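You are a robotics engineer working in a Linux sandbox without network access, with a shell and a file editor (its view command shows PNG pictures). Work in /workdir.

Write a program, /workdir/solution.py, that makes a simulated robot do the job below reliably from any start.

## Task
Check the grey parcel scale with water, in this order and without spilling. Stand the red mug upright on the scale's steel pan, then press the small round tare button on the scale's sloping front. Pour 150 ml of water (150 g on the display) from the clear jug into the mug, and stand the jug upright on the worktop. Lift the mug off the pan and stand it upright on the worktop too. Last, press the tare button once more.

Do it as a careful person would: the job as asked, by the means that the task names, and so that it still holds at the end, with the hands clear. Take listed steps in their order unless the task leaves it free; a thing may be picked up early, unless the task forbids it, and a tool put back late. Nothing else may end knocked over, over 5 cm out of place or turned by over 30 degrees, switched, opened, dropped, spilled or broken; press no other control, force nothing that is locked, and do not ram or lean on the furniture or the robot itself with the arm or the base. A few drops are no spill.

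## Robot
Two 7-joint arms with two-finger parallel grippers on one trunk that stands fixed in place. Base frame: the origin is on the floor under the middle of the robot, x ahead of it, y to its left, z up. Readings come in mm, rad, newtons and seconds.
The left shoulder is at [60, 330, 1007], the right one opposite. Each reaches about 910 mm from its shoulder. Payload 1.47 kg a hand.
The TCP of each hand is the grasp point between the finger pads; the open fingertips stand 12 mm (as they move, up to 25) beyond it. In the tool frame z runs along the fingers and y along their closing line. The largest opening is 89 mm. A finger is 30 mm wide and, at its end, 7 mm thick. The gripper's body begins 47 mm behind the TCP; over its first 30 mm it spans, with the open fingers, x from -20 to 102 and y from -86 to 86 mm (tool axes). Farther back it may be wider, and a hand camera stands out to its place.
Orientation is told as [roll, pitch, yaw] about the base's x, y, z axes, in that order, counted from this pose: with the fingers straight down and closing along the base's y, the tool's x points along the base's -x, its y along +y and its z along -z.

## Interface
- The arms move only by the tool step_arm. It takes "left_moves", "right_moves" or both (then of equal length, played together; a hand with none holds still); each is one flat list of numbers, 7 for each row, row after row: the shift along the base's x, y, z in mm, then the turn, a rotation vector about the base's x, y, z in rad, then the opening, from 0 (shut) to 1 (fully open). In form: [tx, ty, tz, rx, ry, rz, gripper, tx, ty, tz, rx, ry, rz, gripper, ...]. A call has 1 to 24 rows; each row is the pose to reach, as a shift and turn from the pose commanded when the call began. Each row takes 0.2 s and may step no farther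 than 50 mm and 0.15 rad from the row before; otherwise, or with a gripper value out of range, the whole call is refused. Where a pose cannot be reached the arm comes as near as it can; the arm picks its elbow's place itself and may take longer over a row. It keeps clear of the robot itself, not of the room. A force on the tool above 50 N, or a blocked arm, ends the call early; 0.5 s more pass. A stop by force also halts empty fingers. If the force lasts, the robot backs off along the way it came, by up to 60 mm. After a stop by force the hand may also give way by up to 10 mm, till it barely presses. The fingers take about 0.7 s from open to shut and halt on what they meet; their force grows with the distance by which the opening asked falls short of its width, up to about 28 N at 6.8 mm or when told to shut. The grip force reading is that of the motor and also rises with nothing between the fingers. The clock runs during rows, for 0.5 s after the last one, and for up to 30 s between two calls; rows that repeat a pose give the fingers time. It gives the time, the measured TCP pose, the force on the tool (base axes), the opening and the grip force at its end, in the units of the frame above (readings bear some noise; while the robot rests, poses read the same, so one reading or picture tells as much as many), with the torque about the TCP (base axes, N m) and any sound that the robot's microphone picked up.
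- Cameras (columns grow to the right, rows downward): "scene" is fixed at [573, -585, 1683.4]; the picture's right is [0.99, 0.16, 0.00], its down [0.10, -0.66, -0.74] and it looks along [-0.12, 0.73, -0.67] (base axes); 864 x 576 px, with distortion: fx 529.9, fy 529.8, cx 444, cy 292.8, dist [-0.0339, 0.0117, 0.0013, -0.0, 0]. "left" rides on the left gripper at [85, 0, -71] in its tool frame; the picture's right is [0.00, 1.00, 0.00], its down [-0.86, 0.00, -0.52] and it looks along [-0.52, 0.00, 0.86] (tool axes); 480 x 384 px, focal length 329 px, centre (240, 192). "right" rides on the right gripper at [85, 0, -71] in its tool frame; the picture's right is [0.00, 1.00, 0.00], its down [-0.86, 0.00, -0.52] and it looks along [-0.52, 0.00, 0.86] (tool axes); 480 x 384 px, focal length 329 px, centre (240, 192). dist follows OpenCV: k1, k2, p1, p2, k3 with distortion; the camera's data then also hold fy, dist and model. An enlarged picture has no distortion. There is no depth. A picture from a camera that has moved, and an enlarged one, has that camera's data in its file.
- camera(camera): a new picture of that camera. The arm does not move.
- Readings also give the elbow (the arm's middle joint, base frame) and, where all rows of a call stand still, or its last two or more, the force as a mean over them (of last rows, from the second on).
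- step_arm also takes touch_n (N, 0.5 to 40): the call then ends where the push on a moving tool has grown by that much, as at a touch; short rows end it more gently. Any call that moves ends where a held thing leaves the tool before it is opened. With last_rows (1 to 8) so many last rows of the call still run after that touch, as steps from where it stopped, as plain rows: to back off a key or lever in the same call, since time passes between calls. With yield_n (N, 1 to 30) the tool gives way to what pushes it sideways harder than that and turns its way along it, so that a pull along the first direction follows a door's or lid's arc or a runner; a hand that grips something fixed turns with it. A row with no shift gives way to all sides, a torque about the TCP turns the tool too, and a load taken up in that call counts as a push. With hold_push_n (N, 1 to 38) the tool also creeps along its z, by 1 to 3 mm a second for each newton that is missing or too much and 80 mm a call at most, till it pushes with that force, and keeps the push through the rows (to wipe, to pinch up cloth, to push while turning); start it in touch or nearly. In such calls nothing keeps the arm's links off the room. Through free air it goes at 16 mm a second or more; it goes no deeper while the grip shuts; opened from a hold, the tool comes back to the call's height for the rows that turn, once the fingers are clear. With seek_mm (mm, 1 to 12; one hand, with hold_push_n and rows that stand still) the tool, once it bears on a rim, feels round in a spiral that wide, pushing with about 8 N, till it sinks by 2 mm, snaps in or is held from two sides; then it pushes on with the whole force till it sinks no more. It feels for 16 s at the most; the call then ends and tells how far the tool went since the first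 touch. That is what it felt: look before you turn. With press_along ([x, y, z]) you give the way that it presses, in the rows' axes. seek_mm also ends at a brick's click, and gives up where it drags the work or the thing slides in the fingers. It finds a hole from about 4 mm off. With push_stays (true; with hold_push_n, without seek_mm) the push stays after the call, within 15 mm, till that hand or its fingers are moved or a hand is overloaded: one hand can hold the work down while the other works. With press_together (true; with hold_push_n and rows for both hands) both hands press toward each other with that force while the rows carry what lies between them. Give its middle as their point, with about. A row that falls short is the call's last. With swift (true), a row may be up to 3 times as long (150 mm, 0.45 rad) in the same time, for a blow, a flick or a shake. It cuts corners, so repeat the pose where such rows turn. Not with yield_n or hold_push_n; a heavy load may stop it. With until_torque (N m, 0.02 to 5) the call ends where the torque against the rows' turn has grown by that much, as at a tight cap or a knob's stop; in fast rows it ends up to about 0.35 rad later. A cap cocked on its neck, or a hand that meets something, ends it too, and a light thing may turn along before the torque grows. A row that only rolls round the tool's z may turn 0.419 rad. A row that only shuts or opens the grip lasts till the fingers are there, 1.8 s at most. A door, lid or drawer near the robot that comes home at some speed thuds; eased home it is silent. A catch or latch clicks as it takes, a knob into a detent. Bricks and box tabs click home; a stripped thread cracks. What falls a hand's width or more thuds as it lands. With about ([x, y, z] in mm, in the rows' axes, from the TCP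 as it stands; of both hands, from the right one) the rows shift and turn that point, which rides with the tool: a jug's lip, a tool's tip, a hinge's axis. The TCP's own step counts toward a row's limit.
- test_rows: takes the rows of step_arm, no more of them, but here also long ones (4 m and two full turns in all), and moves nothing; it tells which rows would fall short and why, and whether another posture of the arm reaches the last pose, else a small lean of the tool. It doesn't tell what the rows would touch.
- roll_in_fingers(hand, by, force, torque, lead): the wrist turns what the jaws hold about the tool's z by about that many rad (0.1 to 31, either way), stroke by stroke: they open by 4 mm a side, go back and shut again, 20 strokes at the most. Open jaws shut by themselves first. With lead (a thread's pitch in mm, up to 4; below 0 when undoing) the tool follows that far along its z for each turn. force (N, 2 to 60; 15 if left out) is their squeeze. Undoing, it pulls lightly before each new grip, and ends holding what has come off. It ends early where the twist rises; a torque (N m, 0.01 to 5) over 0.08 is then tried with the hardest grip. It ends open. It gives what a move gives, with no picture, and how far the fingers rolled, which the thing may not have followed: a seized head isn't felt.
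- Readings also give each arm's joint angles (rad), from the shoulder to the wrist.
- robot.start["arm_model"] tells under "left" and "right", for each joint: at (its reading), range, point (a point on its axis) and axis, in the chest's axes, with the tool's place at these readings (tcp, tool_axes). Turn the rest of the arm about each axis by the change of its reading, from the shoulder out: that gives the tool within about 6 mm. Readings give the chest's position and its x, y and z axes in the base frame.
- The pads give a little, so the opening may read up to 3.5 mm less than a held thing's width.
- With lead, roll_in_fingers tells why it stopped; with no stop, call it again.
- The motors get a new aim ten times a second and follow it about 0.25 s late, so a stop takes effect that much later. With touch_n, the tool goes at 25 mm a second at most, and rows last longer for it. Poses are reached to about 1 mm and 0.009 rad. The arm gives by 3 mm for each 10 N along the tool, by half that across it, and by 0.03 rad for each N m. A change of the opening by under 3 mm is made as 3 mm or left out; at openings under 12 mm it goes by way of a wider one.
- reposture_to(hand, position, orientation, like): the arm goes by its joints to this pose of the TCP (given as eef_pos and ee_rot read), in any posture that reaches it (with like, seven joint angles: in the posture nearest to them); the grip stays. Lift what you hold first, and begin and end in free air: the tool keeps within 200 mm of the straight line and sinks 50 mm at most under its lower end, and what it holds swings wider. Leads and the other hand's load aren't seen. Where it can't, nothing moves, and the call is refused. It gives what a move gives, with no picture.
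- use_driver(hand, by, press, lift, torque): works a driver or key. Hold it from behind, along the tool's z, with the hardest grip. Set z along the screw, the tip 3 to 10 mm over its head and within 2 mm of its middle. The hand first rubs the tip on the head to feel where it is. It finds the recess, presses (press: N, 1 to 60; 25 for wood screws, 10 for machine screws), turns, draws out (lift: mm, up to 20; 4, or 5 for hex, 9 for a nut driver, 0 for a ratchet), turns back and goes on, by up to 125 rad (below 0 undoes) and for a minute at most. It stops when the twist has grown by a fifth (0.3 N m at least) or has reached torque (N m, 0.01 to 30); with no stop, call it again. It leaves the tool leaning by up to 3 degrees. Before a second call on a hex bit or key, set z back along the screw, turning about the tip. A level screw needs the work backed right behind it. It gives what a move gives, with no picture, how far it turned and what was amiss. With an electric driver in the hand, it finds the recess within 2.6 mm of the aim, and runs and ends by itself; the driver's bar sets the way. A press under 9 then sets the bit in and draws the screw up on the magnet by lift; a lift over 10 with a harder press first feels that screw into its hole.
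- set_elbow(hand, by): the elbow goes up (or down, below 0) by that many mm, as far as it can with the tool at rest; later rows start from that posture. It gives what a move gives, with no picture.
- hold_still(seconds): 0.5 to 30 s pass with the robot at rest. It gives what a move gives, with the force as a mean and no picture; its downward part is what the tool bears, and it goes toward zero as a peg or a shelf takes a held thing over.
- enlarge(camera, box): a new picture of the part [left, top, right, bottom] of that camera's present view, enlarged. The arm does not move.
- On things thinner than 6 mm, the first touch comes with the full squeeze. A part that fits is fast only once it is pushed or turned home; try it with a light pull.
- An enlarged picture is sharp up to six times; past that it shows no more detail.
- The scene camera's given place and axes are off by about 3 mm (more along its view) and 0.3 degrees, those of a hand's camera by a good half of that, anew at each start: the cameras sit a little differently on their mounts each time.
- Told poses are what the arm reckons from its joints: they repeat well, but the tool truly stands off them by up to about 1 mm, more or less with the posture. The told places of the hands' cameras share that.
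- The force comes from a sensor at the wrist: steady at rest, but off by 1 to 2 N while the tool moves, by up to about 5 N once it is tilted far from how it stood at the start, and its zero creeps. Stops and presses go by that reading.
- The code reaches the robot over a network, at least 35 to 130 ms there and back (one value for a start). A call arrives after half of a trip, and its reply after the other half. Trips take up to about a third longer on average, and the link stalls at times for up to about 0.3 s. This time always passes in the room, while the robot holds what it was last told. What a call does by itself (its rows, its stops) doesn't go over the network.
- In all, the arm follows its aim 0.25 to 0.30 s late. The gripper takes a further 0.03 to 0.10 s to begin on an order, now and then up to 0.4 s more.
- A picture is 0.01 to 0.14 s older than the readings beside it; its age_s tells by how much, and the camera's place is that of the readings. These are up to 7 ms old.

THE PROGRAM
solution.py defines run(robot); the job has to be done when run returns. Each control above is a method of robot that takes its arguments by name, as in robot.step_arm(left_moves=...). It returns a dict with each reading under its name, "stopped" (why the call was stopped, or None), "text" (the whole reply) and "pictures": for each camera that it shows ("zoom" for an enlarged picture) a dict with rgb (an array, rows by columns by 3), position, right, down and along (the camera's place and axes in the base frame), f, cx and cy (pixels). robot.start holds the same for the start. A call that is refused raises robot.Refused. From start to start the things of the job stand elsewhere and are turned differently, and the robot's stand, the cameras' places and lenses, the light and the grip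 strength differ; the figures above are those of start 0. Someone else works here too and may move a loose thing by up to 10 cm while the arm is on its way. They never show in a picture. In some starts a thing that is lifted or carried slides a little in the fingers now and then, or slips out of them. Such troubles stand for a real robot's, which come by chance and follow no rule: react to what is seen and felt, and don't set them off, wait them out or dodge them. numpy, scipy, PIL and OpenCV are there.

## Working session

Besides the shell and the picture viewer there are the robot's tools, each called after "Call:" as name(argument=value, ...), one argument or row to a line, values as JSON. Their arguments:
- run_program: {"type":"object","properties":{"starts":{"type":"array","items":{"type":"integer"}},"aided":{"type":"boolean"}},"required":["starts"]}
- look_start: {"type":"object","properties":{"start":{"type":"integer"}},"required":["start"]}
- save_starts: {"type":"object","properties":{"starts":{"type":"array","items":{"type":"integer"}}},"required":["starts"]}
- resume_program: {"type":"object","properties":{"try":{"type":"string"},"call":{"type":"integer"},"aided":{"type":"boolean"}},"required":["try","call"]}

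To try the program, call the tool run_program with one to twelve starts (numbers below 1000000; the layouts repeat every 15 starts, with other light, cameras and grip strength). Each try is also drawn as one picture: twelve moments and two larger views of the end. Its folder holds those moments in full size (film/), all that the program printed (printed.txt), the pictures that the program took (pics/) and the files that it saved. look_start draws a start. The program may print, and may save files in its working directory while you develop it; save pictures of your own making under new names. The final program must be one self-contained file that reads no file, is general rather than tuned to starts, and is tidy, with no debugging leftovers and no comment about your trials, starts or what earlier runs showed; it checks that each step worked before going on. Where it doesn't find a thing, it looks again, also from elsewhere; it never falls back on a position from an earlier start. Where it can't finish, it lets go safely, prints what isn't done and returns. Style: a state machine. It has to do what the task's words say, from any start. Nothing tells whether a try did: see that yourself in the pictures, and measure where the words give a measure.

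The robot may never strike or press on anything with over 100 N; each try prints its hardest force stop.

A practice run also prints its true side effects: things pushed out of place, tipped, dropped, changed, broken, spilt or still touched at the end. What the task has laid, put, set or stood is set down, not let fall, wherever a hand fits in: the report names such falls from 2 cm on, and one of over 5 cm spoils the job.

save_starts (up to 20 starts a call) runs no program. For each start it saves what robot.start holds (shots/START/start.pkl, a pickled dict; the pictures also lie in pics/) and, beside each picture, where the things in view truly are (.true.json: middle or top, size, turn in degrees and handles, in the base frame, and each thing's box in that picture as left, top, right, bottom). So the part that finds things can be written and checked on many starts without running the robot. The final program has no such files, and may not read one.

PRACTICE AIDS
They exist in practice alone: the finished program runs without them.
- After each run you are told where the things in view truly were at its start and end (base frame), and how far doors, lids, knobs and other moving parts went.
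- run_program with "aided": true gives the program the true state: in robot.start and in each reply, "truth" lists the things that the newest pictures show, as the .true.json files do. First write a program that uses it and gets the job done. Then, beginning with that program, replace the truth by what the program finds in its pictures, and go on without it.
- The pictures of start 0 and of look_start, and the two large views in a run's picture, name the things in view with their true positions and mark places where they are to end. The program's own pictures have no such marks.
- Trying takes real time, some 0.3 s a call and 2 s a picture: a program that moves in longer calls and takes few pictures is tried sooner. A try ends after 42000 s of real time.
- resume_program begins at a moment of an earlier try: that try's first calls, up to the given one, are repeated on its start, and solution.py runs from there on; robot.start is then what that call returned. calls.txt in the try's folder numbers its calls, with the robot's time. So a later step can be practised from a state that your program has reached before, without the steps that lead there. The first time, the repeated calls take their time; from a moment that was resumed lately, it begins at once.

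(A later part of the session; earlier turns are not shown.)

Call:
run_program(
  starts=[408,409,410,411,412,413,414],
  aided=false,
)

```text
start 408: the program ran to its end; ended at 304 s after 216 calls; force stops 0; side effects: none; picture: runs/041_start408/film.png
truly, at the start (base frame, mm): mug middle [624.0, -55.0, 957.0], turned -170.0 degrees; parcel scale pan top [732.0, 308.0, 1015.0], turned -45.0 degrees; parcel scale tare button middle [659.0, 150.0, 974.0], slid to -0.0 (shut 0.0, open 2.0); water jug middle [508.0, 59.0, 1015.0], turned 54.0 degrees
truly, at the end (base frame, mm): mug middle [622.0, -56.0, 957.0], turned -178.0 degrees; parcel scale pan top [732.0, 308.0, 1015.0], turned -45.0 degrees; parcel scale tare button middle [659.0, 150.0, 974.0], slid to -0.0 (shut 0.0, open 2.0); water jug middle [507.0, 62.0, 1015.0], turned 53.0 degrees
truly, parts that move: parcel scale tare button slides from 0 (shut) to 2 (open) mm: -0 at the start, -0 to 1.4 on the way, -0 at the end
The display shows 150 g.
The last step is done.

start 409: the program ran to its end; ended at 256 s after 216 calls; force stops 0; side effects: none; picture: runs/041_start409/film.png
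truly, at the start (base frame, mm): mug middle [530.0, -22.0, 957.0], turned -146.0 degrees; parcel scale pan top [618.0, 351.0, 1009.0], turned -45.0 degrees; parcel scale tare button middle [546.0, 192.0, 971.0], slid to -0.0 (shut 0.0, open 2.0); water jug middle [347.0, 102.0, 1015.0], turned 164.0 degrees; short worktop top [679.0, 85.0, 910.0], turned 45.0 degrees
truly, at the end (base frame, mm): mug middle [528.0, -24.0, 957.0], turned -133.0 degrees; parcel scale pan top [618.0, 351.0, 1009.0], turned -45.0 degrees; parcel scale tare button middle [546.0, 192.0, 971.0], slid to -0.0 (shut 0.0, open 2.0); water jug middle [346.0, 103.0, 1015.0], turned 163.0 degrees; short worktop top [679.0, 85.0, 910.0], turned 45.0 degrees
truly, parts that move: parcel scale tare button slides from 0 (shut) to 2 (open) mm: -0 at the start, -0 to 1.8 on the way, -0 at the end
The display shows 155 g, which is too much.
The last step is done.

start 410: the program ran to its end; ended at 297 s after 207 calls; force stops 0; side effects: none; picture: runs/041_start410/film.png
truly, at the start (base frame, mm): mug middle [583.0, -47.0, 957.0], turned 14.0 degrees; parcel scale pan top [872.0, 158.0, 1015.0], turned -90.0 degrees; parcel scale tare button middle [708.0, 98.0, 974.0], slid to -0.0 (shut 0.0, open 2.0); water jug middle [560.0, 205.0, 1015.0], turned 113.0 degrees; short worktop top [740.0, -20.0, 910.0], turned 0.0 degrees
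truly, at the end (base frame, mm): mug middle [581.0, -47.0, 957.0], turned 13.0 degrees; parcel scale pan top [872.0, 158.0, 1015.0], turned -90.0 degrees; parcel scale tare button middle [708.0, 98.0, 974.0], slid to -0.0 (shut 0.0, open 2.0); water jug middle [560.0, 208.0, 1015.0], turned 112.0 degrees; short worktop top [740.0, -20.0, 910.0], turned 0.0 degrees
truly, parts that move: parcel scale tare button slides from 0 (shut) to 2 (open) mm: -0 at the start, -0 to 1.9 on the way, -0 at the end
The display shows 150 g.
The last step is done.

start 411: the program ran to its end; ended at 298 s after 250 calls; force stops 0; side effects: none; picture: runs/041_start411/film.png
truly, at the start (base frame, mm): mug middle [579.0, 23.0, 957.0], turned 152.0 degrees; parcel scale pan top [718.0, 322.0, 1015.0], turned -45.0 degrees; parcel scale tare button middle [645.0, 164.0, 974.0], slid to -0.0 (shut 0.0, open 2.0); water jug middle [402.0, 116.0, 1015.0], turned 5.0 degrees; short worktop top [714.0, 120.0, 910.0], turned 45.0 degrees
truly, at the end (base frame, mm): mug middle [582.0, 4.0, 957.0], turned -140.0 degrees; parcel scale pan top [718.0, 322.0, 1015.0], turned -45.0 degrees; parcel scale tare button middle [645.0, 164.0, 974.0], slid to -0.0 (shut 0.0, open 2.0); water jug middle [403.0, 116.0, 1015.0], turned 5.0 degrees; short worktop top [714.0, 120.0, 910.0], turned 45.0 degrees
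truly, parts that move: parcel scale tare button slides from 0 (shut) to 2 (open) mm: -0 at the start, -0 to 1 on the way, -0 at the end
The display shows 150 g.
The last step is done.

start 412: the program ran to its end; ended at 364 s after 257 calls; force stops 0; side effects: spilled 149 ml or g; something was spilt; picture: runs/041_start412/film.png
truly, at the start (base frame, mm): mug middle [486.0, 33.0, 957.0], turned 145.0 degrees; parcel scale pan top [589.0, 380.0, 1015.0], turned -45.0 degrees; parcel scale tare button middle [516.0, 222.0, 974.0], slid to -0.0 (shut 0.0, open 2.0); water jug middle [332.0, 168.0, 1015.0], turned 163.0 degrees; short worktop top [643.0, 120.0, 910.0], turned 45.0 degrees; parcel scale middle [575.0, 365.0, 1120.0], turned -45.0 degrees
truly, at the end (base frame, mm): mug middle [488.0, 36.0, 957.0], turned 135.0 degrees; parcel scale pan top [589.0, 380.0, 1015.0], turned -45.0 degrees; parcel scale tare button middle [516.0, 222.0, 974.0], slid to -0.0 (shut 0.0, open 2.0); water jug middle [325.0, 173.0, 1015.0], turned 163.0 degrees; short worktop top [643.0, 120.0, 910.0], turned 45.0 degrees
truly, parts that move: parcel scale tare button slides from 0 (shut) to 2 (open) mm: -0 at the start, -0 to 2 on the way, -0 at the end
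The display shows 150 g.
standing the mug in its place: the mug has slipped out of the fingers
Not done: working without a spill. The mug fell over with water in it.
The last step is done.

start 413: the program ran to its end; ended at 298 s after 233 calls; force stops 0; side effects: none; picture: runs/041_start413/film.png
truly, at the start (base frame, mm): mug middle [590.0, -65.0, 957.0], turned -154.0 degrees; parcel scale pan top [675.0, 293.0, 1015.0], turned -45.0 degrees; parcel scale tare button middle [602.0, 135.0, 974.0], slid to -0.0 (shut 0.0, open 2.0); water jug middle [399.0, -8.0, 1015.0], turned 112.0 degrees; short worktop top [714.0, 49.0, 910.0], turned 45.0 degrees; parcel scale middle [661.0, 279.0, 1120.0], turned -45.0 degrees
truly, at the end (base frame, mm): mug middle [588.0, -54.0, 957.0], turned 169.0 degrees; parcel scale pan top [675.0, 293.0, 1015.0], turned -45.0 degrees; parcel scale tare button middle [602.0, 135.0, 974.0], slid to -0.0 (shut 0.0, open 2.0); water jug middle [380.0, -21.0, 1015.0], turned 109.0 degrees; short worktop top [714.0, 49.0, 910.0], turned 45.0 degrees
truly, parts that move: parcel scale tare button slides from 0 (shut) to 2 (open) mm: -0 at the start, -0 to 1.1 on the way, -0 at the end
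taking the mug: the mug has been moved
The display shows 150 g.
The last step is done.

start 414: the program ran to its end; ended at 298 s after 217 calls; force stops 0; side effects: none; picture: runs/041_start414/film.png
truly, at the start (base frame, mm): mug middle [335.0, -79.0, 957.0], turned -153.0 degrees; parcel scale pan top [685.0, 91.0, 1015.0], turned -90.0 degrees; parcel scale tare button middle [521.0, 31.0, 974.0], slid to -0.0 (shut 0.0, open 2.0); water jug middle [314.0, 101.0, 1015.0], turned 22.0 degrees; short worktop top [540.0, -120.0, 910.0], turned 0.0 degrees; parcel scale middle [665.0, 91.0, 1120.0], turned -90.0 degrees
truly, at the end (base frame, mm): mug middle [339.0, -60.0, 957.0], turned 138.0 degrees; parcel scale pan top [685.0, 91.0, 1015.0], turned -90.0 degrees; parcel scale tare button middle [521.0, 31.0, 974.0], slid to -0.0 (shut 0.0, open 2.0); water jug middle [320.0, 101.0, 1015.0], turned 14.0 degrees; short worktop top [540.0, -120.0, 910.0], turned 0.0 degrees
truly, parts that move: parcel scale tare button slides from 0 (shut) to 2 (open) mm: -0 at the start, -0 to 1.3 on the way, -0 at the end
The display shows 150 g.
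The last step is done.
```

```bash
cd /workdir; ls src; wc -l src/*; cat runs/041_start412/printed.txt; wc -l runs/041_start412/calls.txt; cut -c1-260 runs/041_start412/calls.txt | sed -n 165,260p
```

```text
a_head.py
b_geom.py
c_arm.py
d_ways.py
e_rig.py
f_view.py
g_display.py
h_fit.py
i_jug.py
j_mug.py
j_scale.py
k_eyes.py
m_job.py
    41 src/a_head.py
    97 src/b_geom.py
   298 src/c_arm.py
   275 src/d_ways.py
   134 src/e_rig.py
    76 src/f_view.py
    56 src/g_display.py
    97 src/h_fit.py
    67 src/i_jug.py
   100 src/j_mug.py
    60 src/j_scale.py
    71 src/k_eyes.py
   732 src/m_job.py
  2104 total
The display shows 150 g.
standing the mug in its place: the mug has slipped out of the fingers
Not done: working without a spill. The mug fell over with water in it.
The last step is done.
257 runs/041_start412/calls.txt
165 177.0 s step_arm
166 177.8 s step_arm
167 178.6 s step_arm
168 179.4 s step_arm
169 180.2 s step_arm
170 181.1 s step_arm
171 182.9 s step_arm
172 185.9 s step_arm
173 187.8 s step_arm
174 187.9 s enlarge
175 192.2 s step_arm
176 193.4 s step_arm
177 193.5 s camera
178 193.7 s enlarge
179 193.9 s enlarge
180 194.2 s enlarge
181 208.3 s step_arm
182 211.7 s step_arm
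183 212.8 s hold_still
184 212.9 s camera
185 213.3 s enlarge
186 216.1 s step_arm
187 216.2 s camera
188 221.8 s step_arm
189 222.0 s camera
190 227.6 s step_arm
191 229.5 s step_arm
192 230.6 s hold_still
193 233.2 s step_arm
194 234.3 s hold_still
195 235.8 s step_arm
196 238.6 s step_arm
197 240.4 s step_arm
198 245.3 s step_arm
199 245.4 s camera
200 251.0 s step_arm
201 254.8 s step_arm
202 254.9 s camera
203 260.3 s step_arm
204 260.4 s camera
205 261.9 s enlarge
206 271.0 s step_arm
207 281.6 s step_arm
208 282.7 s hold_still
209 282.8 s camera
210 284.1 s enlarge
211 287.0 s step_arm
212 289.8 s step_arm
213 291.5 s step_arm
214 293.3 s step_arm
215 294.4 s hold_still
216 299.4 s step_arm
217 304.5 s step_arm
218 305.3 s step_arm
219 306.4 s hold_still
220 307.2 s step_arm
221 308.0 s step_arm
222 308.8 s step_arm
223 309.6 s step_arm
224 310.4 s step_arm
225 311.3 s step_arm
226 312.1 s step_arm
227 312.9 s step_arm
228 313.7 s step_arm
229 314.6 s step_arm
230 315.5 s step_arm
231 316.9 s step_arm
232 319.9 s step_arm
233 321.8 s step_arm
234 321.9 s camera
235 322.1 s enlarge
236 322.5 s enlarge
237 326.6 s step_arm
238 328.4 s step_arm
239 333.0 s step_arm
240 333.1 s enlarge
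241 337.0 s step_arm
242 339.8 s step_arm
243 342.2 s step_arm
244 345.7 s step_arm
245 347.1 s step_arm
246 347.2 s enlarge
247 349.3 s reposture_to
248 352.3 s step_arm
249 352.4 s enlarge
250 354.6 s reposture_to
251 357.4 s step_arm
252 357.5 s camera
253 357.7 s enlarge
254 358.0 s camera
255 358.2 s enlarge
256 360.5 s reposture_to
257 363.5 s step_arm
```

View /workdir/runs/041_start412/film.png

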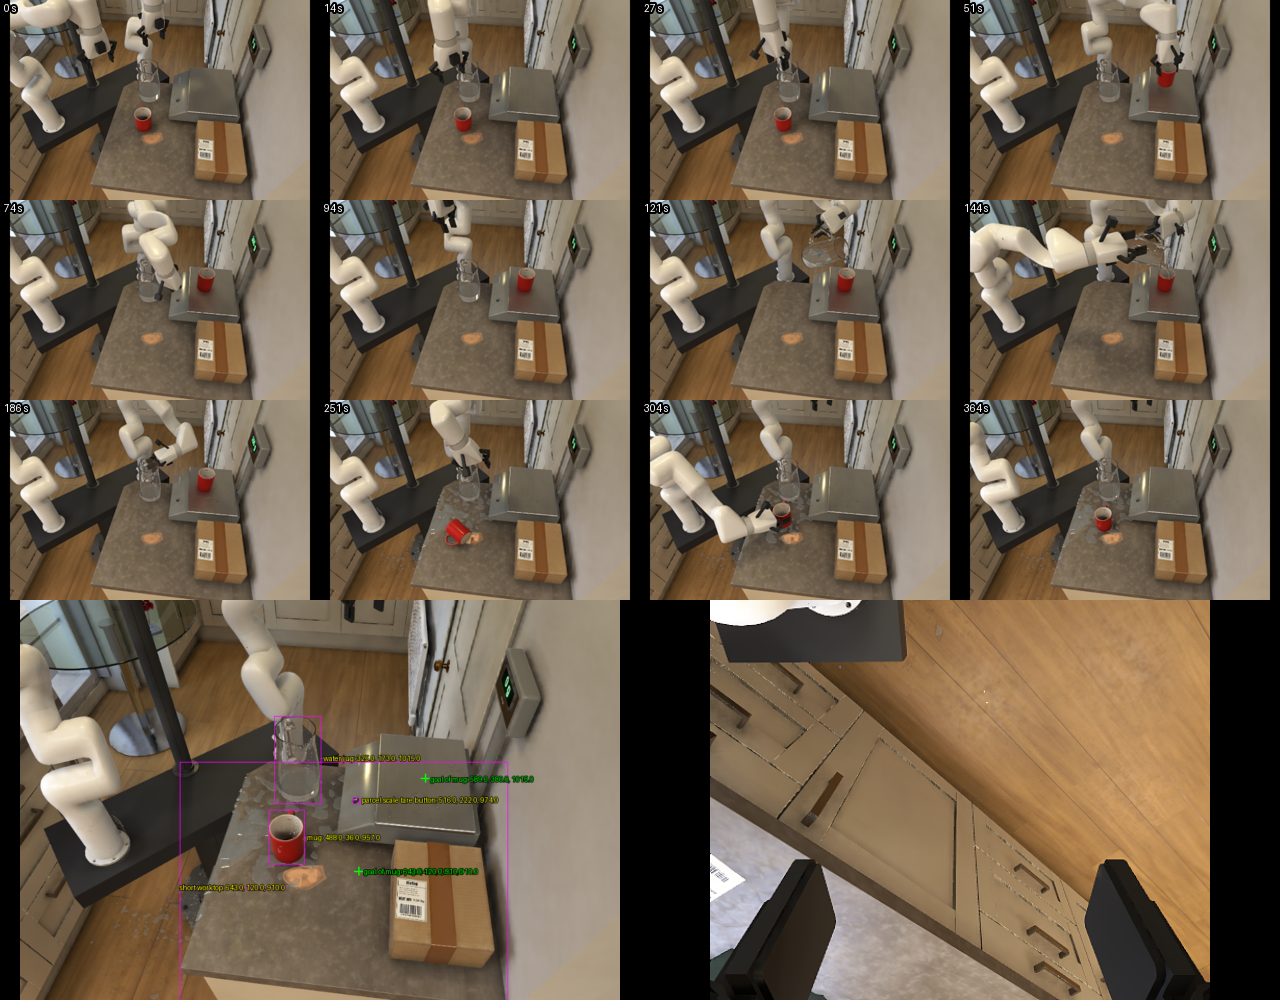

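```bash
cd /workdir; sed -n 1,400p src/m_job.py
```

```text
# ---------------------------------------------------------------- knowing where things are

RIMS = {"mug": circle(MUG_RADIUS, MUG_HEIGHT, 24), "jug": circle(JUG_RADIUS, JUG_HEIGHT, 24)}
TEXT_POINTS = WINDOW + np.array([[x, 0, z] for x in (-50, -17, 17, 50) for z in (-16, 16)])


def vantages(point):
    """Directions from which to look at a thing: steeply from the robot's side, then from its left and right."""
    back = bearing(-point)
    return [apply(turn(Z, back + swing) @ turn(Y, -height), X) for swing, height in ((0, 62), (70, 55), (-70, 55))]


def turned_by(before, after):
    """Degrees by which a standing or lying thing has turned about the vertical."""
    axis = 2 if has_fallen(before) else 0
    return wrap(bearing(after[:3, axis]) - bearing(before[:3, axis]))


class Workplace:
    """What is known of the things, the looks that keep it up to date, and the free hands' moves between them."""

    def __init__(self, robot):
        self.rig = Rig(robot)
        self.eyes = Eyes(self.rig)
        self.scale, self.worktop = None, None
        self.unseen = min(self.rig.tool(hand)[2, 3] for hand in HANDS) - 70
        self.things = {}                    # poses of the mug and the jug, while no hand holds them
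        self.measured = set()               # those of them whose pose a hand's camera gave
        self.sightings = {}                 # where the scene camera saw them last, its error included
        self.parked = set()
        self.busy = None                    # the hand that is at work and can't go to look
        self.load, self.held = None, None   # what that hand holds, and its pose in the tool's frame

    def load_pose(self):
        return self.rig.tool(self.busy) @ self.held

    def load_balls(self):
        return [carry_balls(self.load_pose(), BALLS[self.load])] if self.load else []

    def on_worktop(self, x, y):
        """The point of the worktop at x and y in the scale's frame."""
        return apply(self.scale, [x, y, 0]) * [1, 1, 0] + self.worktop * Z

    def room(self, hand, swept=()):
        others = np.vstack([self.rig.balls(other(hand)), *self.load_balls(), *swept]) + [0, 0, 0, 15]
        return Room(self.scale, self.worktop, self.unseen, self.things, others)

    def ranked(self, hand, ways, room=None):
        return rank_ways(self.rig.arms[hand], hand, room or self.room(hand), ways, self.rig.joints(hand))

    def go_to(self, hand, ways, room=None):
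        """Goes to the beginning of the first of the ranked ways that can be reached, and returns that way."""
        arm, room = self.rig.arms[hand], room or self.room(hand)
        for way in ways[:4]:
            def will_do(q, caution=1.0):
                return np.abs(q - way.posture).max() < 0.8 and bool(rank_ways(arm, hand, room, [way], q, True, caution))

            self.parked.discard(hand)
            self.rig.grip(hand, min(way.opening, self.rig.opening[hand]))
            try:
                self.rig.go_to_posture(hand, room, way.posture, will_do)
            except NoWay:
                continue
            if will_do(self.rig.joints(hand), 0.3):
                self.rig.grip(hand, way.opening)
                return way
        raise NoWay(f"no way for the {hand} arm")

    def park(self, hand):
        if hand not in self.parked:
            self.go_to(hand, self.ranked(hand, rest_ways(self.rig.arms[hand])))
            self.parked.add(hand)

    def park_both(self):
        for hand in HANDS:
            self.park(hand)

    def hands_by_nearness(self, point):
        return sorted(HANDS, key=lambda hand: norm(self.rig.arms[hand].shoulder - point))

    def look_from(self, points, toward, distances, skip, cone=30, swept=()):
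        """Takes a free hand to where its camera sees the points, and returns the hand; or None."""
        for hand in (hand for hand in self.hands_by_nearness(points.mean(0)) if hand != self.busy):
            if not self.busy:
                self.park(other(hand))
            room = self.room(hand, swept)
            ways = look_ways(room, points, toward, distances, (*skip, "unseen"), cone)
            try:
                self.go_to(hand, self.ranked(hand, ways, room), room)
            except NoWay:
                continue
            return hand
        return None

    def recognise(self, name, view, wide=False, slack=4):
        if name == "jug":
            return find_jug(view, at_height(self.things[name], self.worktop), known=not wide)
        return find_mug(view, (self.worktop, self.scale[2, 3]), slack, self.things[name])

    def glance(self, name, cameras=CAMERAS, least=0.4, slack=4, unmoved=False):
        """Looks for the thing with the cameras as they are, and returns the camera that finds it; or None."""
        blinds = [balls + [0, 0, 0, 12] for balls in self.load_balls()]
        for view in self.eyes.pictures(apply(self.things[name], RIMS[name]), 210, least, cameras, blinds):
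            seen = self.recognise(name, view, slack=slack)
            if seen is None:
                continue
            if view.camera in HANDS:
                self.things[name], self.measured = seen, self.measured | {name}
            else:
                self.note_sighting(name, seen, view.eye, unmoved)
            return view.camera
        return None

    def note_sighting(self, name, seen, eye, unmoved):
        """Takes in the pose that the scene camera gives.

        If it is near to that from a hand's camera, or the thing hasn't moved since, it is the scene camera that is off.
        """
        known = self.things[name]
        if abs(seen[2, 3] - known[2, 3]) < 25 and not has_fallen(seen) and not has_fallen(known):
            seen = grounded(seen, RIMS[name].mean(0), eye, known[2, 3])
        sighting, off = seen[:3, 3] + self.eyes.scene_error, seen[:3, 3] - known[:3, 3]
        unmoved = unmoved or norm(sighting - self.sightings.get(name, np.inf)) < 5
        self.sightings[name] = sighting
        if name in self.measured and norm(off) < (25 if unmoved else 8):
            self.eyes.scene_error += off
        else:
            self.things[name], self.measured = seen, self.measured - {name}

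    def inspect(self, name, slack=4):
        """Looks closely at the thing from one side after the other, and returns the hand that finds it; or None."""
        rim = apply(self.things[name], RIMS[name][::3] * [1.9, 1.9, 1])
        for toward, distances in zip(vantages(rim.mean(0)), ((300, 380), (380, 460), (380, 460))):
            hand = self.look_from(rim, toward, distances, (name, "worktop"))
            if hand and self.glance(name, (hand,), slack=slack):
                return hand
        return None

    def search(self, finder, name, middle):
        """Searches whole pictures: the scene camera's, then the hands' from round about the point middle."""
        found = finder(self.eyes.picture("scene"))
        for aside, side in ((0, 0), (0, 1), (0, 2), (250, 0), (-250, 0)):
            if found is None:
                spot = middle + aside * Y
                hand = self.look_from(spot[None], vantages(spot)[side], (420, 500, 580), tuple(self.things))
                found = hand and finder(self.eyes.picture(hand))
        if found is None:
            raise Trouble(f"the {name} isn't found")
        return found

    def find(self, name, closely=False):
        """The thing's pose: by a glance, else by a close look, else by a search of the worktop."""
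        camera = not closely and self.glance(name) or self.inspect(name) or closely and self.glance(name)
        if camera in HANDS:
            self.glance(name, ("scene",), unmoved=True)
        elif not camera:
            self.things[name] = self.search(lambda view: self.recognise(name, view, True), name,
                                            apply(self.things[name], RIMS[name].mean(0)))
            self.measured.discard(name)
        return self.things[name]

    def confirm(self, name):
        """Makes sure that the thing has not been moved, as far as it is in view; tells whether it is."""
        before = self.things[name]
        seen = self.glance(name)
        if norm(self.things[name][:3, 3] - before[:3, 3]) > 20:
            raise Trouble(f"the {name} has been moved")
        return seen

    def refresh_scale(self):
        """Finds the scale anew in the scene camera's picture, as far as the arms leave it in view."""
        for view in self.eyes.pictures(apply(self.scale, PAN_CORNERS), 330, 0.5, ("scene",)):
            start = at_height(self.scale, self.worktop + PAN_HEIGHT)
            fit = best_fit([fit_scale(view, start, 4)], 0.6, 0.5)
            seen = fit.pose if fit else find_scale(view, raised(start, -PAN_HEIGHT)[:3, 3], 4)
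            self.scale = self.scale if seen is None else seen

    def find_display_camera(self, swept=()):
        """A camera that reads the display past the balls in swept, and the reading."""
        text, front = apply(self.scale, TEXT_POINTS), -self.scale[:3, 1]
        for camera in (camera for camera in CAMERAS if camera != self.busy):
            view = self.eyes.outlook(camera, swept)
            clear = camera == "scene" or not swept or ball_gap(self.rig.balls(camera)[None], np.vstack(swept))[0] > 20
            if clear and unit(view.eye - text.mean(0)) @ front > 0.35 and view.sees(text, spare=12).all():
                grams = self.eyes.grams(camera, self.scale)
                if grams is not None:
                    return camera, grams
        for swing, rise, cone in ((0, 0.3, 55), (40, 0.6, 40), (-40, 0.6, 40)):
            toward = apply(turn(Z, swing), front) + rise * Z
            hand = self.look_from(text, toward, (450, 600, 750, 900), ("display", "post", "wall"), cone, swept)
            grams = self.eyes.grams(hand, self.scale) if hand else None
            if grams is not None:
                return hand, grams
        raise Trouble("the display can't be read")

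    def find_everything(self):
        """The first survey. The mug gives the worktop's height and the scene camera's error, which the glass needs."""
        shoulders = np.mean([arm.shoulder for arm in self.rig.arms.values()], 0)
        grounds = shoulders[2] + np.arange(-370, 100, 60)
        mug = self.search(lambda view: find_mug(view, grounds, 25), "mug", shoulders + 550 * X)
        for view in self.eyes.pictures(apply(mug, RIMS["mug"]), 130, cameras=("scene",)):
            mug = next(T for T in (find_mug(view, mug[2, 3] + np.array([-40, 0, 40]), 25), mug) if T is not None)
        self.scale = self.search(lambda view: find_scale(view, mug[:3, 3], 20), "scale", mug[:3, 3] + 150 * X)
        self.things, self.worktop = {"mug": mug}, self.scale[2, 3] - PAN_HEIGHT
        self.unseen = min(self.unseen, self.worktop + JUG_HEIGHT + 10)
        if not self.inspect("mug", slack=12):
            raise Trouble("the mug isn't seen from near by")
        self.worktop = self.things["mug"][2, 3]
        self.glance("mug", ("scene",), unmoved=True)
        self.refresh_scale()
        front = shift(self.on_worktop(0, -300))
        self.things["jug"] = self.search(lambda view: find_jug(view, front, known=False), "jug", apply(front, 150 * Z))
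        self.find("jug", closely=True)
        self.unseen = None


# ---------------------------------------------------------------- taking and setting down

HELD_WIDTHS = {FULL_OPENING: (70, 85), RIM_OPENING: (1, 16), HANDLE_OPENING: (9, 28)}   # by the opening before
UPRIGHT_SAG, TILTED_SAG = 13, 4.5   # degrees by which the jug sags in the fingers
AWKWARD_COST = 4.5                  # of a way that runs close to obstacles or to the joints' ends


class Handling(Workplace):
    """The work of the busy hand."""

    def __init__(self, robot):
        super().__init__(robot)
        self.way = None                     # the way that the hand is on
        self.retreat = None                 # the shift that gets it clear, while it is close to something
        self.trail = []                     # the poses through which it has carried its load
        self.unladen = 0.0                  # its force reading without the load
        self.filled = {"jug"}               # the things that have water in them
        self.dropped = set()                # those of them that have slipped out of the fingers

    def begin(self, plans, purpose):
        """Puts one hand at the beginning of the best way that the first workable plan(hand) gives."""
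        def offers(plan):
            """The nearer hand's ways at once if they are easy, else those of both hands in the order of their cost."""
            awkward = []
            for hand in self.hands_by_nearness(self.scale[:3, 3]):
                self.park(other(hand))
                ways = plan(hand)
                if ways and ways[0].cost < AWKWARD_COST:
                    yield ways
                elif ways:
                    awkward.append(ways)
            yield from sorted(awkward, key=lambda ways: ways[0].cost)

        for ways in itertools.chain.from_iterable(map(offers, plans)):
            hand = ways[0].hand
            self.park(other(hand))
            with contextlib.suppress(NoWay):
                self.way, self.busy = self.go_to(hand, ways), hand
                return self.way
        raise NoWay(f"neither arm has a way to {purpose}")

    def draw_back(self):
        hand, retreat = self.busy, self.retreat
        self.busy, self.retreat = None, None
        stopped = self.rig.follow(hand, [retreat @ self.rig.aim[hand]], mm=15)
        if stopped and stopped != OUT_OF_REACH:
            raise Trouble(f"the {hand} hand can't draw back: {stopped}")

    def close_in(self, name):
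        """Brings the open fingers round the thing, with a look before each stage and before they shut."""
        way, planned = self.way, self.things[name]
        if not self.glance(name, least=0.15):
            if not self.inspect(name):
                raise Trouble(f"the {name} isn't where it was")
            self.park(other(way.hand))
        self.confirm("jug" if name == "mug" else "mug")
        take, round_ = way.take, name == "mug" and not has_fallen(planned)
        for distance in (50, 0, None):
            seen = self.things[name]
            turned = turned_by(planned, seen)
            better = (shift(apply(seen, MUG_MIDDLE)) @ turn(Z, 0 if round_ else turned)
                      @ shift(-apply(planned, MUG_MIDDLE)) @ way.take)
            if (norm(better[:3, 3] - take[:3, 3]) > (8 if distance is None else 12)
                    or np.degrees(norm(step_between(planned, seen)[1])) > (16 if round_ else 11)):
                raise Trouble(f"the {name} has been moved")
            if distance is not None:
                take, self.retreat = better, shift(-(STAND_OFF - distance) * better[:3, 2])
                self.rig.move(way.hand, [back_off(take, distance)], mm=8, touch_n=6)
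                if not has_fallen(planned):
                    self.glance(name, least=0.25)
        return take

    def pick_up(self, name, least_weight):
        """Takes and lifts the thing, and returns its weight."""
        hand = self.busy
        self.unladen = self.rig.borne(hand)
        take = self.close_in(name)
        self.rig.grip(hand, 0)
        if not self.holds():
            raise Trouble(f"the fingers have missed the {name}")
        self.load, self.held, self.trail = name, self.way.held, [take]
        del self.things[name]
        self.carry([raised(take, 15), *self.way.legs["lift"].poses[name == "jug":]], mm=10, degrees=2)
        weight = self.rig.borne(hand) - self.unladen
        if weight < least_weight:
            raise Trouble(f"the {name} has not come up with the hand")
        return weight

    def holds(self):
        least, most = HELD_WIDTHS[self.way.opening]
        return least < self.rig.width(self.busy) < most

    def check_hold(self, stopped):
        """Raises a Trouble after a move that was stopped, or on which the load was lost."""
        if stopped:
            self.rig.wait(0.5)
        if not self.holds() or "left the tool" in (stopped or ""):
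            name = self.load
            self.dropped |= self.filled & {name}
            self.release()
            raise Trouble(f"the {name} has slipped out of the fingers")
        if stopped:
            raise Trouble(f"the {self.busy} arm stopped with the {self.load}: {stopped}")

    def carry(self, poses, **pace):
        self.trail += poses
        self.check_hold(self.rig.follow(self.busy, poses, **pace))

    def carry_back(self, to):
        """Goes back along the trail, as far as its pose number to."""
        here = self.rig.aim[self.busy]
        apart = [norm(d) + 300 * norm(w) for d, w in (step_between(here, T) for T in self.trail)]
        back = self.trail[to:max(int(np.argmin(apart)), to) + 1][::-1]
        self.check_hold(self.rig.follow(self.busy, back, mm=18, degrees=3))
        self.trail = self.trail[:to + 1]

    def set_down(self, rest):
        """Lowers the load to about the tool pose rest, till the ground bears it, and lets go of it.

        The jug is tipped back by as much as it sags, which is less as the ground takes it over.
        """
        hand, held, share = self.busy, self.way.held, 1.0
        sag = UPRIGHT_SAG if self.load == "jug" else 0

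        def tool(height):
            return raised(rest @ held @ turn(Y, sag * share, HANDLE_BAR) @ inv(held), height)

        self.check_hold(self.rig.follow(hand, [tool(38)], mm=10, degrees=2))
        weight = max(self.rig.borne(hand) - self.unladen, 2.0)
        for height in (*range(34, 18, -4), *range(18, -25, -2)):
            self.check_hold(self.rig.follow(hand, [tool(height)]))
            share = min(share, (-self.rig.read(hand, "contact_force")[2] - self.unladen) / weight)
            if share < 0.05:
                return self.release()
        raise Trouble(f"the {self.load} has found no ground")

    def put_back(self):
        with contextlib.suppress(NoWay):
            self.park(other(self.busy))
        self.carry_back(2)
        self.set_down(self.trail[0])

    def release(self):
        """Opens the fingers and draws them back: level out of the jug's handle, along the tool from the mug."""
        hand, name, here = self.busy, self.load, self.rig.aim[self.busy]
        thing = here @ self.way.held
        over_pan = np.all(np.abs(apply(inv(self.scale), thing[:3, 3])[:2]) < PAN_CORNERS[2, :2])
        ground = self.scale[2, 3] if over_pan else self.worktop
        laid = name == "mug" and lean_of(thing) > 80
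        self.things[name], self.load = thing if laid else standing([*thing[:2, 3], ground], heading_of(thing)), None
        self.measured.discard(name)
        self.rig.grip(hand, LOOSE_OPENING if name == "jug" else self.way.opening)
        out = -45 * unit(here[:3, 2] * [1, 1, name == "mug"])
        self.retreat = shift(-STAND_OFF * here[:3, 2] - out)
        if self.rig.follow(hand, [shift(out) @ here], mm=5, touch_n=6):
            # A finger has caught on the thing: it is brought back to the middle of its play.
            self.glance(name, least=0.25)
            aside = (self.things[name] @ inv(self.way.held) - here)[:3, 3] @ here[:3, 1]
            middle = here @ shift(0, np.clip(aside, -10, 10), 0)
            self.rig.follow(hand, [middle, shift(out) @ middle], mm=5, touch_n=12)
        self.draw_back()

    def let_go(self):
        """After a trouble: stands what is held where it was taken from, and gets the hand clear."""
        for _ in range(2):
            try:
                if self.load:
                    self.put_back()
            except Trouble as trouble:
                print(f"setting the load down: {trouble}")
        if self.load:
            self.release()
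        if self.retreat is not None:
            self.rig.grip(self.busy, self.way.opening)
            self.draw_back()
        self.busy = None


# ---------------------------------------------------------------- the job

EMPTY_JUG_GRAMS = 890
WATER_HELD = ((0, 25, 75, 145, 235, 330, 440, 550, 790, 1160), (89, 86, 83, 80, 77, 74, 71, 68, 62, 50))  # ml at tilts
ML_PER_DEGREE = 30
LOOK_TIME = 0.12                    # seconds that a reading of the display takes
```

```bash
cd /workdir; sed -n 400,740p src/m_job.py
```

```text
LOOK_TIME = 0.12                    # seconds that a reading of the display takes
RUN_ON_TIME = 0.55                  # seconds for which the water runs on when the jug is tilted back
DISPLAY_STEP = 5                    # grams
HAND_ROOM = 220                     # a jug that is nearer to the mug than this may be in the hand's way


class Job(Handling):
    """The states. Each does its step, checks it and returns the name of the next state."""

    def __init__(self, robot):
        super().__init__(robot)
        self.mug_home = None                # where the mug stood on the worktop
        self.brimming = None                # the tilt at which the water in the jug is about to run
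        self.seat = None                    # the jug's pose in the tool's frame as the pouring begins
        self.display_camera = None
        self.tared, self.poured, self.spilt = False, False, False

    def survey(self):
        self.park_both()
        self.find_everything()
        self.mug_home = self.things["mug"][:3, 3]
        return "take_mug"

    # ------------------------------------------------ the mug

    def mug_is_placed(self):
        """Whether the mug stands upright where it belongs: on the pan, or after the pouring on the worktop."""
        x, y, z = apply(inv(self.scale), self.things["mug"][:3, 3])
        there = z < -PAN_HEIGHT / 2 if self.poured else abs(x) < 110 and -85 < y < 20 and abs(z) < 25
        return there and not has_fallen(self.things["mug"])

    def mug_spots(self, ground):
        """Places for the mug's foot, with their costs."""
        if ground == "scale":
            return [(apply(self.scale, [x, y, 0]), cost) for x, y, cost in ((0, -40, 0), (60, -50, 0.6))]
        x, y, _ = apply(inv(self.scale), self.mug_home)
        places = ((x, y, 0), (x, -320, 0.3), (x - 60, -300, 0.6), (150, -310, 0.8), (200, -370, 1.2))
        return [(self.on_worktop(x, y), cost) for x, y, cost in places]

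    def from_mug(self, point):
        return norm((point - apply(self.things["mug"], MUG_MIDDLE))[:2])

    def plan_mug_carrying(self, hand, ground, rests=stood_mugs, tried=(0, 12, 30, 70)):
        """Ways to take the mug and to rest it on the ground. The holds are tried in batches, the best first."""
        arm, room, spots = self.rig.arms[hand], self.room(hand), self.mug_spots(ground)
        holds = self.ranked(hand, mug_taking(arm, room, righting=rests is stood_mugs))
        for first, last in zip(tried, tried[1:]):
            ways = []
            for hold, (spot, cost) in itertools.product(holds[first:last], spots):
                ways += mug_carrying(room, hold, [(end, cost + more) for end, more in rests(arm, hold, spot)])
            ways = self.ranked(hand, ways)
            if ways:
                return ways
        return []

    def leading_on(self, ways, name, plan, **others):
        """The best of the ways to put the thing elsewhere, such that plan(hand) then has a way for one of the hands."""
        things, ends = self.things, {(way.put @ way.held).round().astype(int).tobytes(): way for way in ways[::-1]}
        try:
            for way in sorted(ends.values(), key=lambda way: way.cost)[:30]:
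                self.things = {**things, **others, name: way.put @ way.held}
                if any(map(plan, HANDS)):
                    return [way]
        finally:
            self.things = things
        return []

    def plan_mug_turning(self, hand):
        """Ways to lay a fallen mug down elsewhere, so that it can be stood up from there."""
        self.park(hand)
        return self.leading_on(self.plan_mug_carrying(hand, "worktop", laid_mugs), "mug",
                               functools.partial(self.plan_mug_carrying, ground="worktop", tried=(0, 3)))

    def after_mug(self):
        return "take_jug" if self.tared and not self.poured else "tare"

    def take_mug(self):
        mug = self.find("mug", closely="mug" not in self.measured)
        if self.mug_is_placed():
            return self.after_mug()
        self.spilt |= has_fallen(mug) and "mug" in self.filled
        # Where it can't be done in one go, the mug is first put elsewhere on the worktop, for another grasp.
        grounds = ("worktop",) if self.poured else ("scale", "worktop")
        plans = [functools.partial(self.plan_mug_carrying, ground=ground) for ground in grounds]
        plans += [self.plan_mug_turning] * has_fallen(mug)
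        if self.from_mug(self.things["jug"][:3, 3]) < HAND_ROOM:
            plans.append(self.plan_jug_shifting)
        if "shift" in self.begin(plans, "carry the mug").legs:
            return "shift_jug"
        self.pick_up("mug", 1.5)
        return "stand_mug"

    def stand_mug(self):
        self.carry(self.way.legs["carry"].poses, mm=20, degrees=4)
        self.set_down(self.way.put)
        self.find("mug")
        return self.after_mug() if self.mug_is_placed() else "take_mug"

    # ------------------------------------------------ the button

    def tare(self):
        self.refresh_scale()
        way = self.begin([lambda hand: self.ranked(hand, press_ways(self.scale))], "press the button")
        button, normal, press = apply(self.scale, BUTTON), self.scale[:3, :3] @ SLOPE, way.press
        sightings = (find_button(view, self.scale) for view in self.eyes.pictures(button[None], 45, 1))
        press = shift(next((seen for seen in sightings if seen is not None), button) - button) @ press
        self.retreat = shift(self.rig.aim[way.hand][:3, 3] - way.press[:3, 3])
        self.rig.move(way.hand, [shift(15 * normal) @ press], mm=18, touch_n=8)
        for force in (6, 8, 10, 12):
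            stopped = self.rig.follow(way.hand, [shift(-20 * normal) @ press], mm=2, touch_n=force)
            if not stopped or "click" in self.rig.reading["text"]:
                break
        self.draw_back()
        grams = self.find_display_camera()[1]
        if grams != 0:
            raise Trouble(f"the display shows {grams} g after the press")
        self.tared = True
        return "clear" if self.poured else "take_jug"

    # ------------------------------------------------ the jug

    def plan_pouring(self, hand):
        return self.ranked(hand, pour_ways(self.rig.arms[hand], self.room(hand), self.eyes.outlook("scene").eye))

    def plan_jug_shifting(self, hand):
        """Ways to stand the jug clear of the mug, and such that it can be taken for pouring."""
        self.park(hand)
        jug = self.things["jug"][:3, 3]
        spots = [jug] + [self.on_worktop(x, y) for x, y in itertools.product((-70, 30, 200, 280), (-310, -400))]
        spots = [(spot, norm(spot - jug) / 300 + 1000 / self.from_mug(spot))
                 for spot in spots if self.from_mug(spot) > min(self.from_mug(jug) + 25, HAND_ROOM)]
        mug = self.things["mug"] if self.mug_is_placed() else self.scale @ shift(-40 * Y) @ turn(Z, -90)
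        ways = self.ranked(hand, jug_shifting(self.room(hand), spots))
        return self.leading_on(ways, "jug", self.plan_pouring, mug=mug)

    def shift_jug(self):
        self.pick_up("jug", 6)
        self.carry(self.way.legs["shift"].poses, mm=18, degrees=3)
        self.set_down(self.way.put)
        self.find("jug")
        return "take_mug"

    def take_jug(self):
        self.find("mug")
        if not self.mug_is_placed():
            return "take_mug"
        self.find("jug", closely=True)
        if "shift" in self.begin([self.plan_pouring, self.plan_jug_shifting], "pour").legs:
            return "shift_jug"
        water = self.pick_up("jug", 6) / 9.81e-3 - EMPTY_JUG_GRAMS
        self.brimming = float(np.interp(water, *WATER_HELD))
        self.held = self.way.held @ turn(Y, -TILTED_SAG, HANDLE_BAR)
        return "aim"

    def glance_at_held_jug(self):
        """Finds how the jug sits in the fingers, if a camera looks into its mouth, and returns that view; or None."""
        jug = self.load_pose()
        sag = turn(Y, np.interp(lean_of(jug), (0, 50), (TILTED_SAG - UPRIGHT_SAG, 0)), HANDLE_BAR)
        cameras = [c for c in ("scene", other(self.busy)) if squareness(jug @ sag, self.eyes.outlook(c).eye) > 0.3]
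        for view in self.eyes.pictures(apply(jug @ sag, RIMS["jug"]), 110, 0.6, cameras):
            seen = find_held_jug(view, jug @ sag)
            if seen is not None:
                self.held = inv(self.rig.tool(self.busy)) @ seen @ inv(sag)
                return view
        return None

    def inspect_held_jug(self):
        """The same, with the free hand's camera where the others don't show it; tells whether it is found."""
        if self.glance_at_held_jug():
            return True
        jug = self.load_pose()
        return any(self.look_from(apply(jug, RIMS["jug"][::3]), toward, (350, 460, 600), ("mug",), 42)
                   and self.glance_at_held_jug() for toward in (jug[:3, 2], jug[:3, 2] + Z))

    def pouring_tool(self, tilt, spare=0):
        return pouring_jug(self.things["mug"], self.way.heading, tilt, spare) @ inv(self.held)

    def see_spout(self):
        """Finds how the jug sits in the fingers: here, or else farther and farther back along the way it came."""
        trail = self.trail
        if self.inspect_held_jug():
            return
        for back_to in (len(trail) // 2, len(self.way.legs["lift"].poses), 2):
            self.park(other(self.busy))
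            self.carry_back(back_to)
            if self.inspect_held_jug():
                self.park(other(self.busy))
                return self.carry(trail[back_to + 1:], mm=18, degrees=3)
        raise Trouble("the jug's spout isn't seen")

    def aim(self):
        self.carry(self.way.legs["carry"].poses, mm=18, degrees=3)
        if not self.confirm("mug"):
            self.inspect("mug")
            self.park(other(self.busy))
        if not self.mug_is_placed():
            raise Trouble("the mug has been moved")
        self.carry([self.pouring_tool(tilt, 25) for tilt in (46, 52)], mm=10, degrees=2)
        self.see_spout()
        arm = self.rig.arms[self.busy]
        poses = [self.pouring_tool(tilt, 10) for tilt in (55, 60)] + [self.pouring_tool(tilt) for tilt in (70, 80, 90)]
        tools, links = arm.balls(arm.track(poses, self.rig.joints(self.busy)))
        self.display_camera, _ = self.find_display_camera([*links, *carry_balls(tools @ self.held, BALLS["jug"])])
        self.carry([self.pouring_tool(min(61, self.brimming - 12), 8)], mm=10, degrees=2)
        self.glance_at_held_jug()
        self.seat = self.held
        return "pour"

    def grams(self):
        for _ in range(4):
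            grams = self.eyes.grams(self.display_camera, self.scale)
            if grams is not None:
                return grams
        raise Trouble("the display can't be read")

    def tilt_to(self, tilt, degrees=3.0):
        """Tilts the jug by up to degrees a row. The first rows also make up for a slide in the fingers."""
        here = self.rig.aim[self.busy]
        now = lean_of(here @ self.held)
        first, *rest = map(self.pouring_tool, np.linspace(now, tilt, int(abs(tilt - now) / degrees) + 2)[1:])
        rows = int(np.degrees(norm(step_between(here, first)[1])) / (degrees + 2)) + 1
        self.check_hold(self.rig.step(self.busy, line(here, first, rows) + rest))

    def follow_lip(self):
        """Keeps track of the lip as the jug creeps sideways in the fingers, by its shift across the line of sight."""
        aside, self.held = (inv(self.seat) @ self.held)[1, 3], self.seat
        jug, view = self.load_pose(), self.glance_at_held_jug()
        if view:
            sight = unit(apply(inv(jug), view.eye) - LIP)
            across = Y - sight[1] * sight
            crept = (apply(inv(self.seat) @ self.held, LIP) - LIP) @ across / (across @ across + 0.06) - aside
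            aside += np.sign(crept) * np.clip(abs(crept) - 2, 0, 8)
        self.held = self.seat @ shift(aside * Y)

    def let_run(self):
        """Tilts the jug on, ever more slowly, till the last of the water trickles in."""
        tilt, readings = self.brimming - 2, []
        self.follow_lip()
        self.tilt_to(tilt)
        self.follow_lip()
        now = self.rig.reading["time"]
        for _ in range(200):
            grams = self.grams()
            now = max(now, self.rig.reading["time"]) + LOOK_TIME
            readings.append((now, grams))
            times, amounts = (np.array(readings) - [now, 0]).T
            recent = times >= min(-2.2, times[-3:][0])
            flow, amount = np.polyfit(times[recent], amounts[recent], 1) if len(times) > 2 else (0, grams)
            if grams + RUN_ON_TIME * max(flow, 0) >= TARGET_GRAMS:
                break
            missing = TARGET_GRAMS - DISPLAY_STEP / 2 - np.clip(amount, grams - DISPLAY_STEP / 2, grams + 1)
            if tilt > min(self.brimming + 12 + (grams - amounts[0]) / 20, POUR_END + 5):
                raise Trouble("the water doesn't reach the mug")
            if missing > 1.4 * flow:
                wanted = np.clip(missing / 2.8, 5, 22)
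                tilt += np.clip(0.8 * flow / ML_PER_DEGREE + 0.06 * (wanted - flow), -1.5, 1.2)
                self.tilt_to(tilt)
                if missing > 30:
                    self.follow_lip()
        self.brimming = tilt - 1

    def pour(self):
        grams = self.grams()
        if grams >= TARGET_GRAMS:
            self.poured = True
            print(f"The display shows {grams} g" + (", which is too much." if grams > TARGET_GRAMS else "."))
            return "stand_jug"
        self.filled.add("mug")
        try:
            self.let_run()
        finally:
            if self.load:
                self.tilt_to(58, 4)
        self.rig.wait(1)
        return "pour"

    def stand_jug(self):
        self.put_back()
        self.find("jug")
        return "take_mug"

    def clear(self):
        self.park_both()
        self.find("jug")
        self.find("mug")
        self.park_both()
        return "done" if self.mug_is_placed() else "take_mug"


# For each state: what is left undone if it fails for good, and the state that tries it again.
STATES = {
    "survey": ("finding the mug, the jug and the scale", "survey"),
    "take_mug": ("taking the mug", "take_mug"),
    "stand_mug": ("standing the mug in its place", "take_mug"),
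    "shift_jug": ("standing the jug in a handier place", "take_mug"),
    "tare": ("pressing the tare button", "tare"),
    "take_jug": ("taking the jug", "take_jug"),
    "aim": ("bringing the jug over the mug", "take_jug"),
    "pour": ("pouring 150 g", "take_jug"),
    "stand_jug": ("standing the jug on the worktop", "take_mug"),
    "clear": ("the last look at the mug and the jug", "clear"),
}
MOST_STEPS, MOST_TROUBLES = 60, 7


def get_clear(job):
    try:
        job.let_go()
    except Trouble as trouble:
        print(f"getting the hand clear: {trouble}")


def run(robot):
    """Goes from state to state. After a trouble, the hand gets clear and the step is tried again."""
    job, state, troubles = Job(robot), "survey", collections.Counter()
    for _ in range(MOST_STEPS):
        try:
            state = getattr(job, state)()
        except Trouble as trouble:
            print(f"{STATES[state][0]}: {trouble}")
            troubles[state] += 1
            if troubles[state] >= MOST_TROUBLES:
                break
            state = STATES[state][1]
            get_clear(job)
        if state == "done":
            break
    get_clear(job)
    if job.spilt:
        print("Not done: working without a spill. The mug fell over with water in it.")
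    elif job.dropped:
        print(f"Water may be spilt: the {' and the '.join(sorted(job.dropped))} slipped out with water inside.")
    print("The last step is done." if state == "done" else f"Not done: {STATES[state][0]}, and the steps after it.")
```

```bash
cd /workdir; cat src/a_head.py src/e_rig.py
```

```text
"""Check a parcel scale with 150 g of water, using two arms.

Lengths are in mm and poses are 4x4 matrices in the robot's base frame. The frames of the things:
  scale  origin in the middle of the pan's top, x to its right, y to its back, z up
  mug    origin in the middle of its foot, x toward the handle, z up
  jug    origin in the middle of its foot, x toward the handle (the spout is at -x), z up
"""
import collections
import contextlib
import functools
import itertools
import re

import cv2
import numpy as np
from numpy.linalg import inv, norm
from scipy.spatial.transform import Rotation

TARGET_GRAMS = 150

# The things' own measures.
PAN_HEIGHT = 105                                  # of the pan's top over the worktop
PAN_CORNERS = np.array([[x, y, -3.0] for x, y in ((-159, -114), (159, -114), (159, 116), (-159, 116))])
BUTTON = np.array([60, -164.5, -39.0])            # middle of the tare button's face
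SLOPE = np.array([0, -0.51, 0.86])                # normal of the scale's sloping front
WINDOW = np.array([0, 125, 277.0])                # middle of the display's window
MUG_HEIGHT, MUG_RADIUS = 95, 39
MUG_MIDDLE = np.array([0, 0, MUG_HEIGHT / 2])
JUG_HEIGHT, JUG_RADIUS = 209, 49
LIP = np.array([-61, 0, 209.0])                   # where the water leaves the spout
HANDLE_BAR = np.array([104, 0, 136.0])            # where the fingers take the jug's handle


class Trouble(Exception):
    """A step did not work; the state machine decides how to go on."""


class NoWay(Trouble):
    """An arm can't get where it should; nothing has been touched."""


# ---------------------------------------------------------------- the robot

OUT_OF_REACH = "out of reach"


class Rig:
    """The robot's controls in terms of poses; it keeps the last readings and the poses last commanded."""

    def __init__(self, robot):
        self.robot, self.reading = robot, robot.start
        self.arms = {hand: Arm(robot.start, hand) for hand in HANDS}
        self.aim = {hand: self.tool(hand) for hand in HANDS}
        self.opening = {hand: FULL_OPENING for hand in HANDS}

    def read(self, hand, name):
        return np.array(self.reading[f"{hand}_{name}"], float)

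    def tool(self, hand):
        R = Rotation.from_euler("xyz", self.read(hand, "ee_rot")).as_matrix()
        return pose(R @ FINGERS_DOWN, self.read(hand, "eef_pos"))

    def joints(self, hand):
        return self.read(hand, "joint angles")

    def width(self, hand):
        return float(self.read(hand, "gripper_width"))

    def balls(self, hand):
        T, body = self.arms[hand].balls(self.joints(hand))
        return np.vstack([self.arms[hand].column, body[0], carry_balls(T[0], finger_balls(self.width(hand)))])

    def wait(self, seconds):
        self.reading = self.robot.hold_still(seconds=seconds)

    def photograph(self, camera, box=None):
        reply = self.robot.enlarge(camera=camera, box=box) if box else self.robot.camera(camera=camera)
        self.reading = {**self.reading, **reply}
        return reply["pictures"]["zoom" if box else camera]

    def borne(self, hand):
        """The downward force on the resting tool."""
        self.wait(0.5)
        return -self.read(hand, "contact_force")[2]

    def step(self, hand, poses, **options):
        """One call with a row for each pose. Tells why the arm stopped early, if it did."""
        rows = [[*np.concatenate(step_between(self.aim[hand], T)), self.opening[hand] / FULL_OPENING] for T in poses]
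        try:
            self.reading = self.robot.step_arm(**{f"{hand}_moves": np.ravel(rows).tolist()}, **options)
        except self.robot.Refused as refusal:
            raise Trouble(f"a move of the {hand} arm was refused: {refusal}") from refusal
        stopped = self.reading["stopped"] or (OUT_OF_REACH if OUT_OF_REACH in self.reading["text"] else None)
        self.aim[hand] = self.tool(hand) if stopped else poses[-1]
        return stopped

    def follow(self, hand, poses, mm=35.0, degrees=6.0, **options):
        """Goes through the poses at up to mm and degrees a row, starting and ending softly."""
        if not len(poses):
            return None
        poses = [self.aim[hand], *poses]
        steps = [step_between(a, b) for a, b in zip(poses, poses[1:])]
        lengths = [max(norm(d) / mm, np.degrees(norm(w)) / degrees, 1e-6) for d, w in steps]
        marks = np.concatenate([[0], np.cumsum(lengths)])

        def at(mark):
            i = min(np.searchsorted(marks, mark, side="right"), len(steps)) - 1
            (d, w), k = steps[i], (mark - marks[i]) / lengths[i]
            return pose(rotation(k * w) @ poses[i][:3, :3], poses[i][:3, 3] + k * d)

        ends = np.linspace(0, marks[-1], int(marks[-1] / 21) + 2)
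        for begin, end in zip(ends, ends[1:]):
            n = int(end - begin) + 3 if end - begin > 1 else 1
            pace = np.cumsum(np.minimum(np.minimum(np.arange(n), np.arange(n)[::-1]) + 1, 3) ** 0.6)
            stopped = self.step(hand, [at(begin + (end - begin) * k) for k in pace / pace[-1]], **options)
            if stopped:
                return stopped
        return None

    def move(self, hand, poses, **options):
        """Like follow, where nothing should stop the arm."""
        stopped = self.follow(hand, poses, **options)
        if stopped:
            raise Trouble(f"the {hand} arm stopped: {stopped}")

    def grip(self, hand, opening):
        if opening != self.opening[hand]:
            self.opening[hand] = opening
            self.step(hand, [self.aim[hand]])

    def go_to_posture(self, hand, room, goal, will_do):
        """Takes an empty hand through free air to the posture goal, or to one near it of which will_do holds.

        Rows of poses leave the elbow to the robot, so they are used as far as they keep the arm near to its route.
        """
        arm, opening = self.arms[hand], self.width(hand)
        route = joint_route(arm, room, self.joints(hand), goal, opening)
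        if route is None:
            raise NoWay(f"no free way for the {hand} arm")
        corners = [self.joints(hand), *route]
        ends = [q for a, b in zip(corners, corners[1:])
                for q in np.linspace(a, b, int(np.abs(b - a).max() / 0.9) + 2)[1:]]
        for k, end in enumerate(ends):
            rest = [self.joints(hand), *ends[k:]]
            wanted = np.vstack([np.linspace(a, b, 11)[1:] for a, b in zip(rest, rest[1:])])
            poses, balls = arm.balls(wanted)
            reached = arm.track(poses, rest[0])
            reached_poses, reached_balls = arm.balls(reached)
            gap = room.arm_gap(arm, reached, opening)
            safe = ((gap > np.minimum(25, room.arm_gap(arm, wanted, opening) - 5)) & (arm.leeway(reached) > 0.03)
                    & (np.abs(reached_poses - poses).max((1, 2)) < 1))
            if safe.all() and will_do(reached[-1]):
                self.move(hand, list(poses), mm=45, degrees=7.5)
                return
            on_route = safe[:10].all() and np.abs(reached_balls - balls)[:10].max() < 20 and k < len(ends) - 1
            if on_route or not self.reposture(hand, end):
                if not safe[:10].all():
                    raise NoWay(f"the {hand} arm can't change its posture")
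                self.move(hand, list(poses[:10]), mm=45, degrees=7.5)

    def reposture(self, hand, q):
        """Moves by the joints, for the changes that rows of poses don't bring about. Tells whether the robot did."""
        T = self.arms[hand].forward(q)[0][0]
        angles = Rotation.from_matrix(T[:3, :3] @ FINGERS_DOWN).as_euler("xyz")
        try:
            self.reading = self.robot.reposture_to(hand=hand, position=T[:3, 3].tolist(), orientation=angles.tolist(),
                                                   like=q.tolist())
        except self.robot.Refused:
            return False
        self.aim[hand] = self.tool(hand) if self.reading["stopped"] else T
        if self.reading["stopped"]:
            raise Trouble(f"the {hand} arm stopped: {self.reading['stopped']}")
        return True
```

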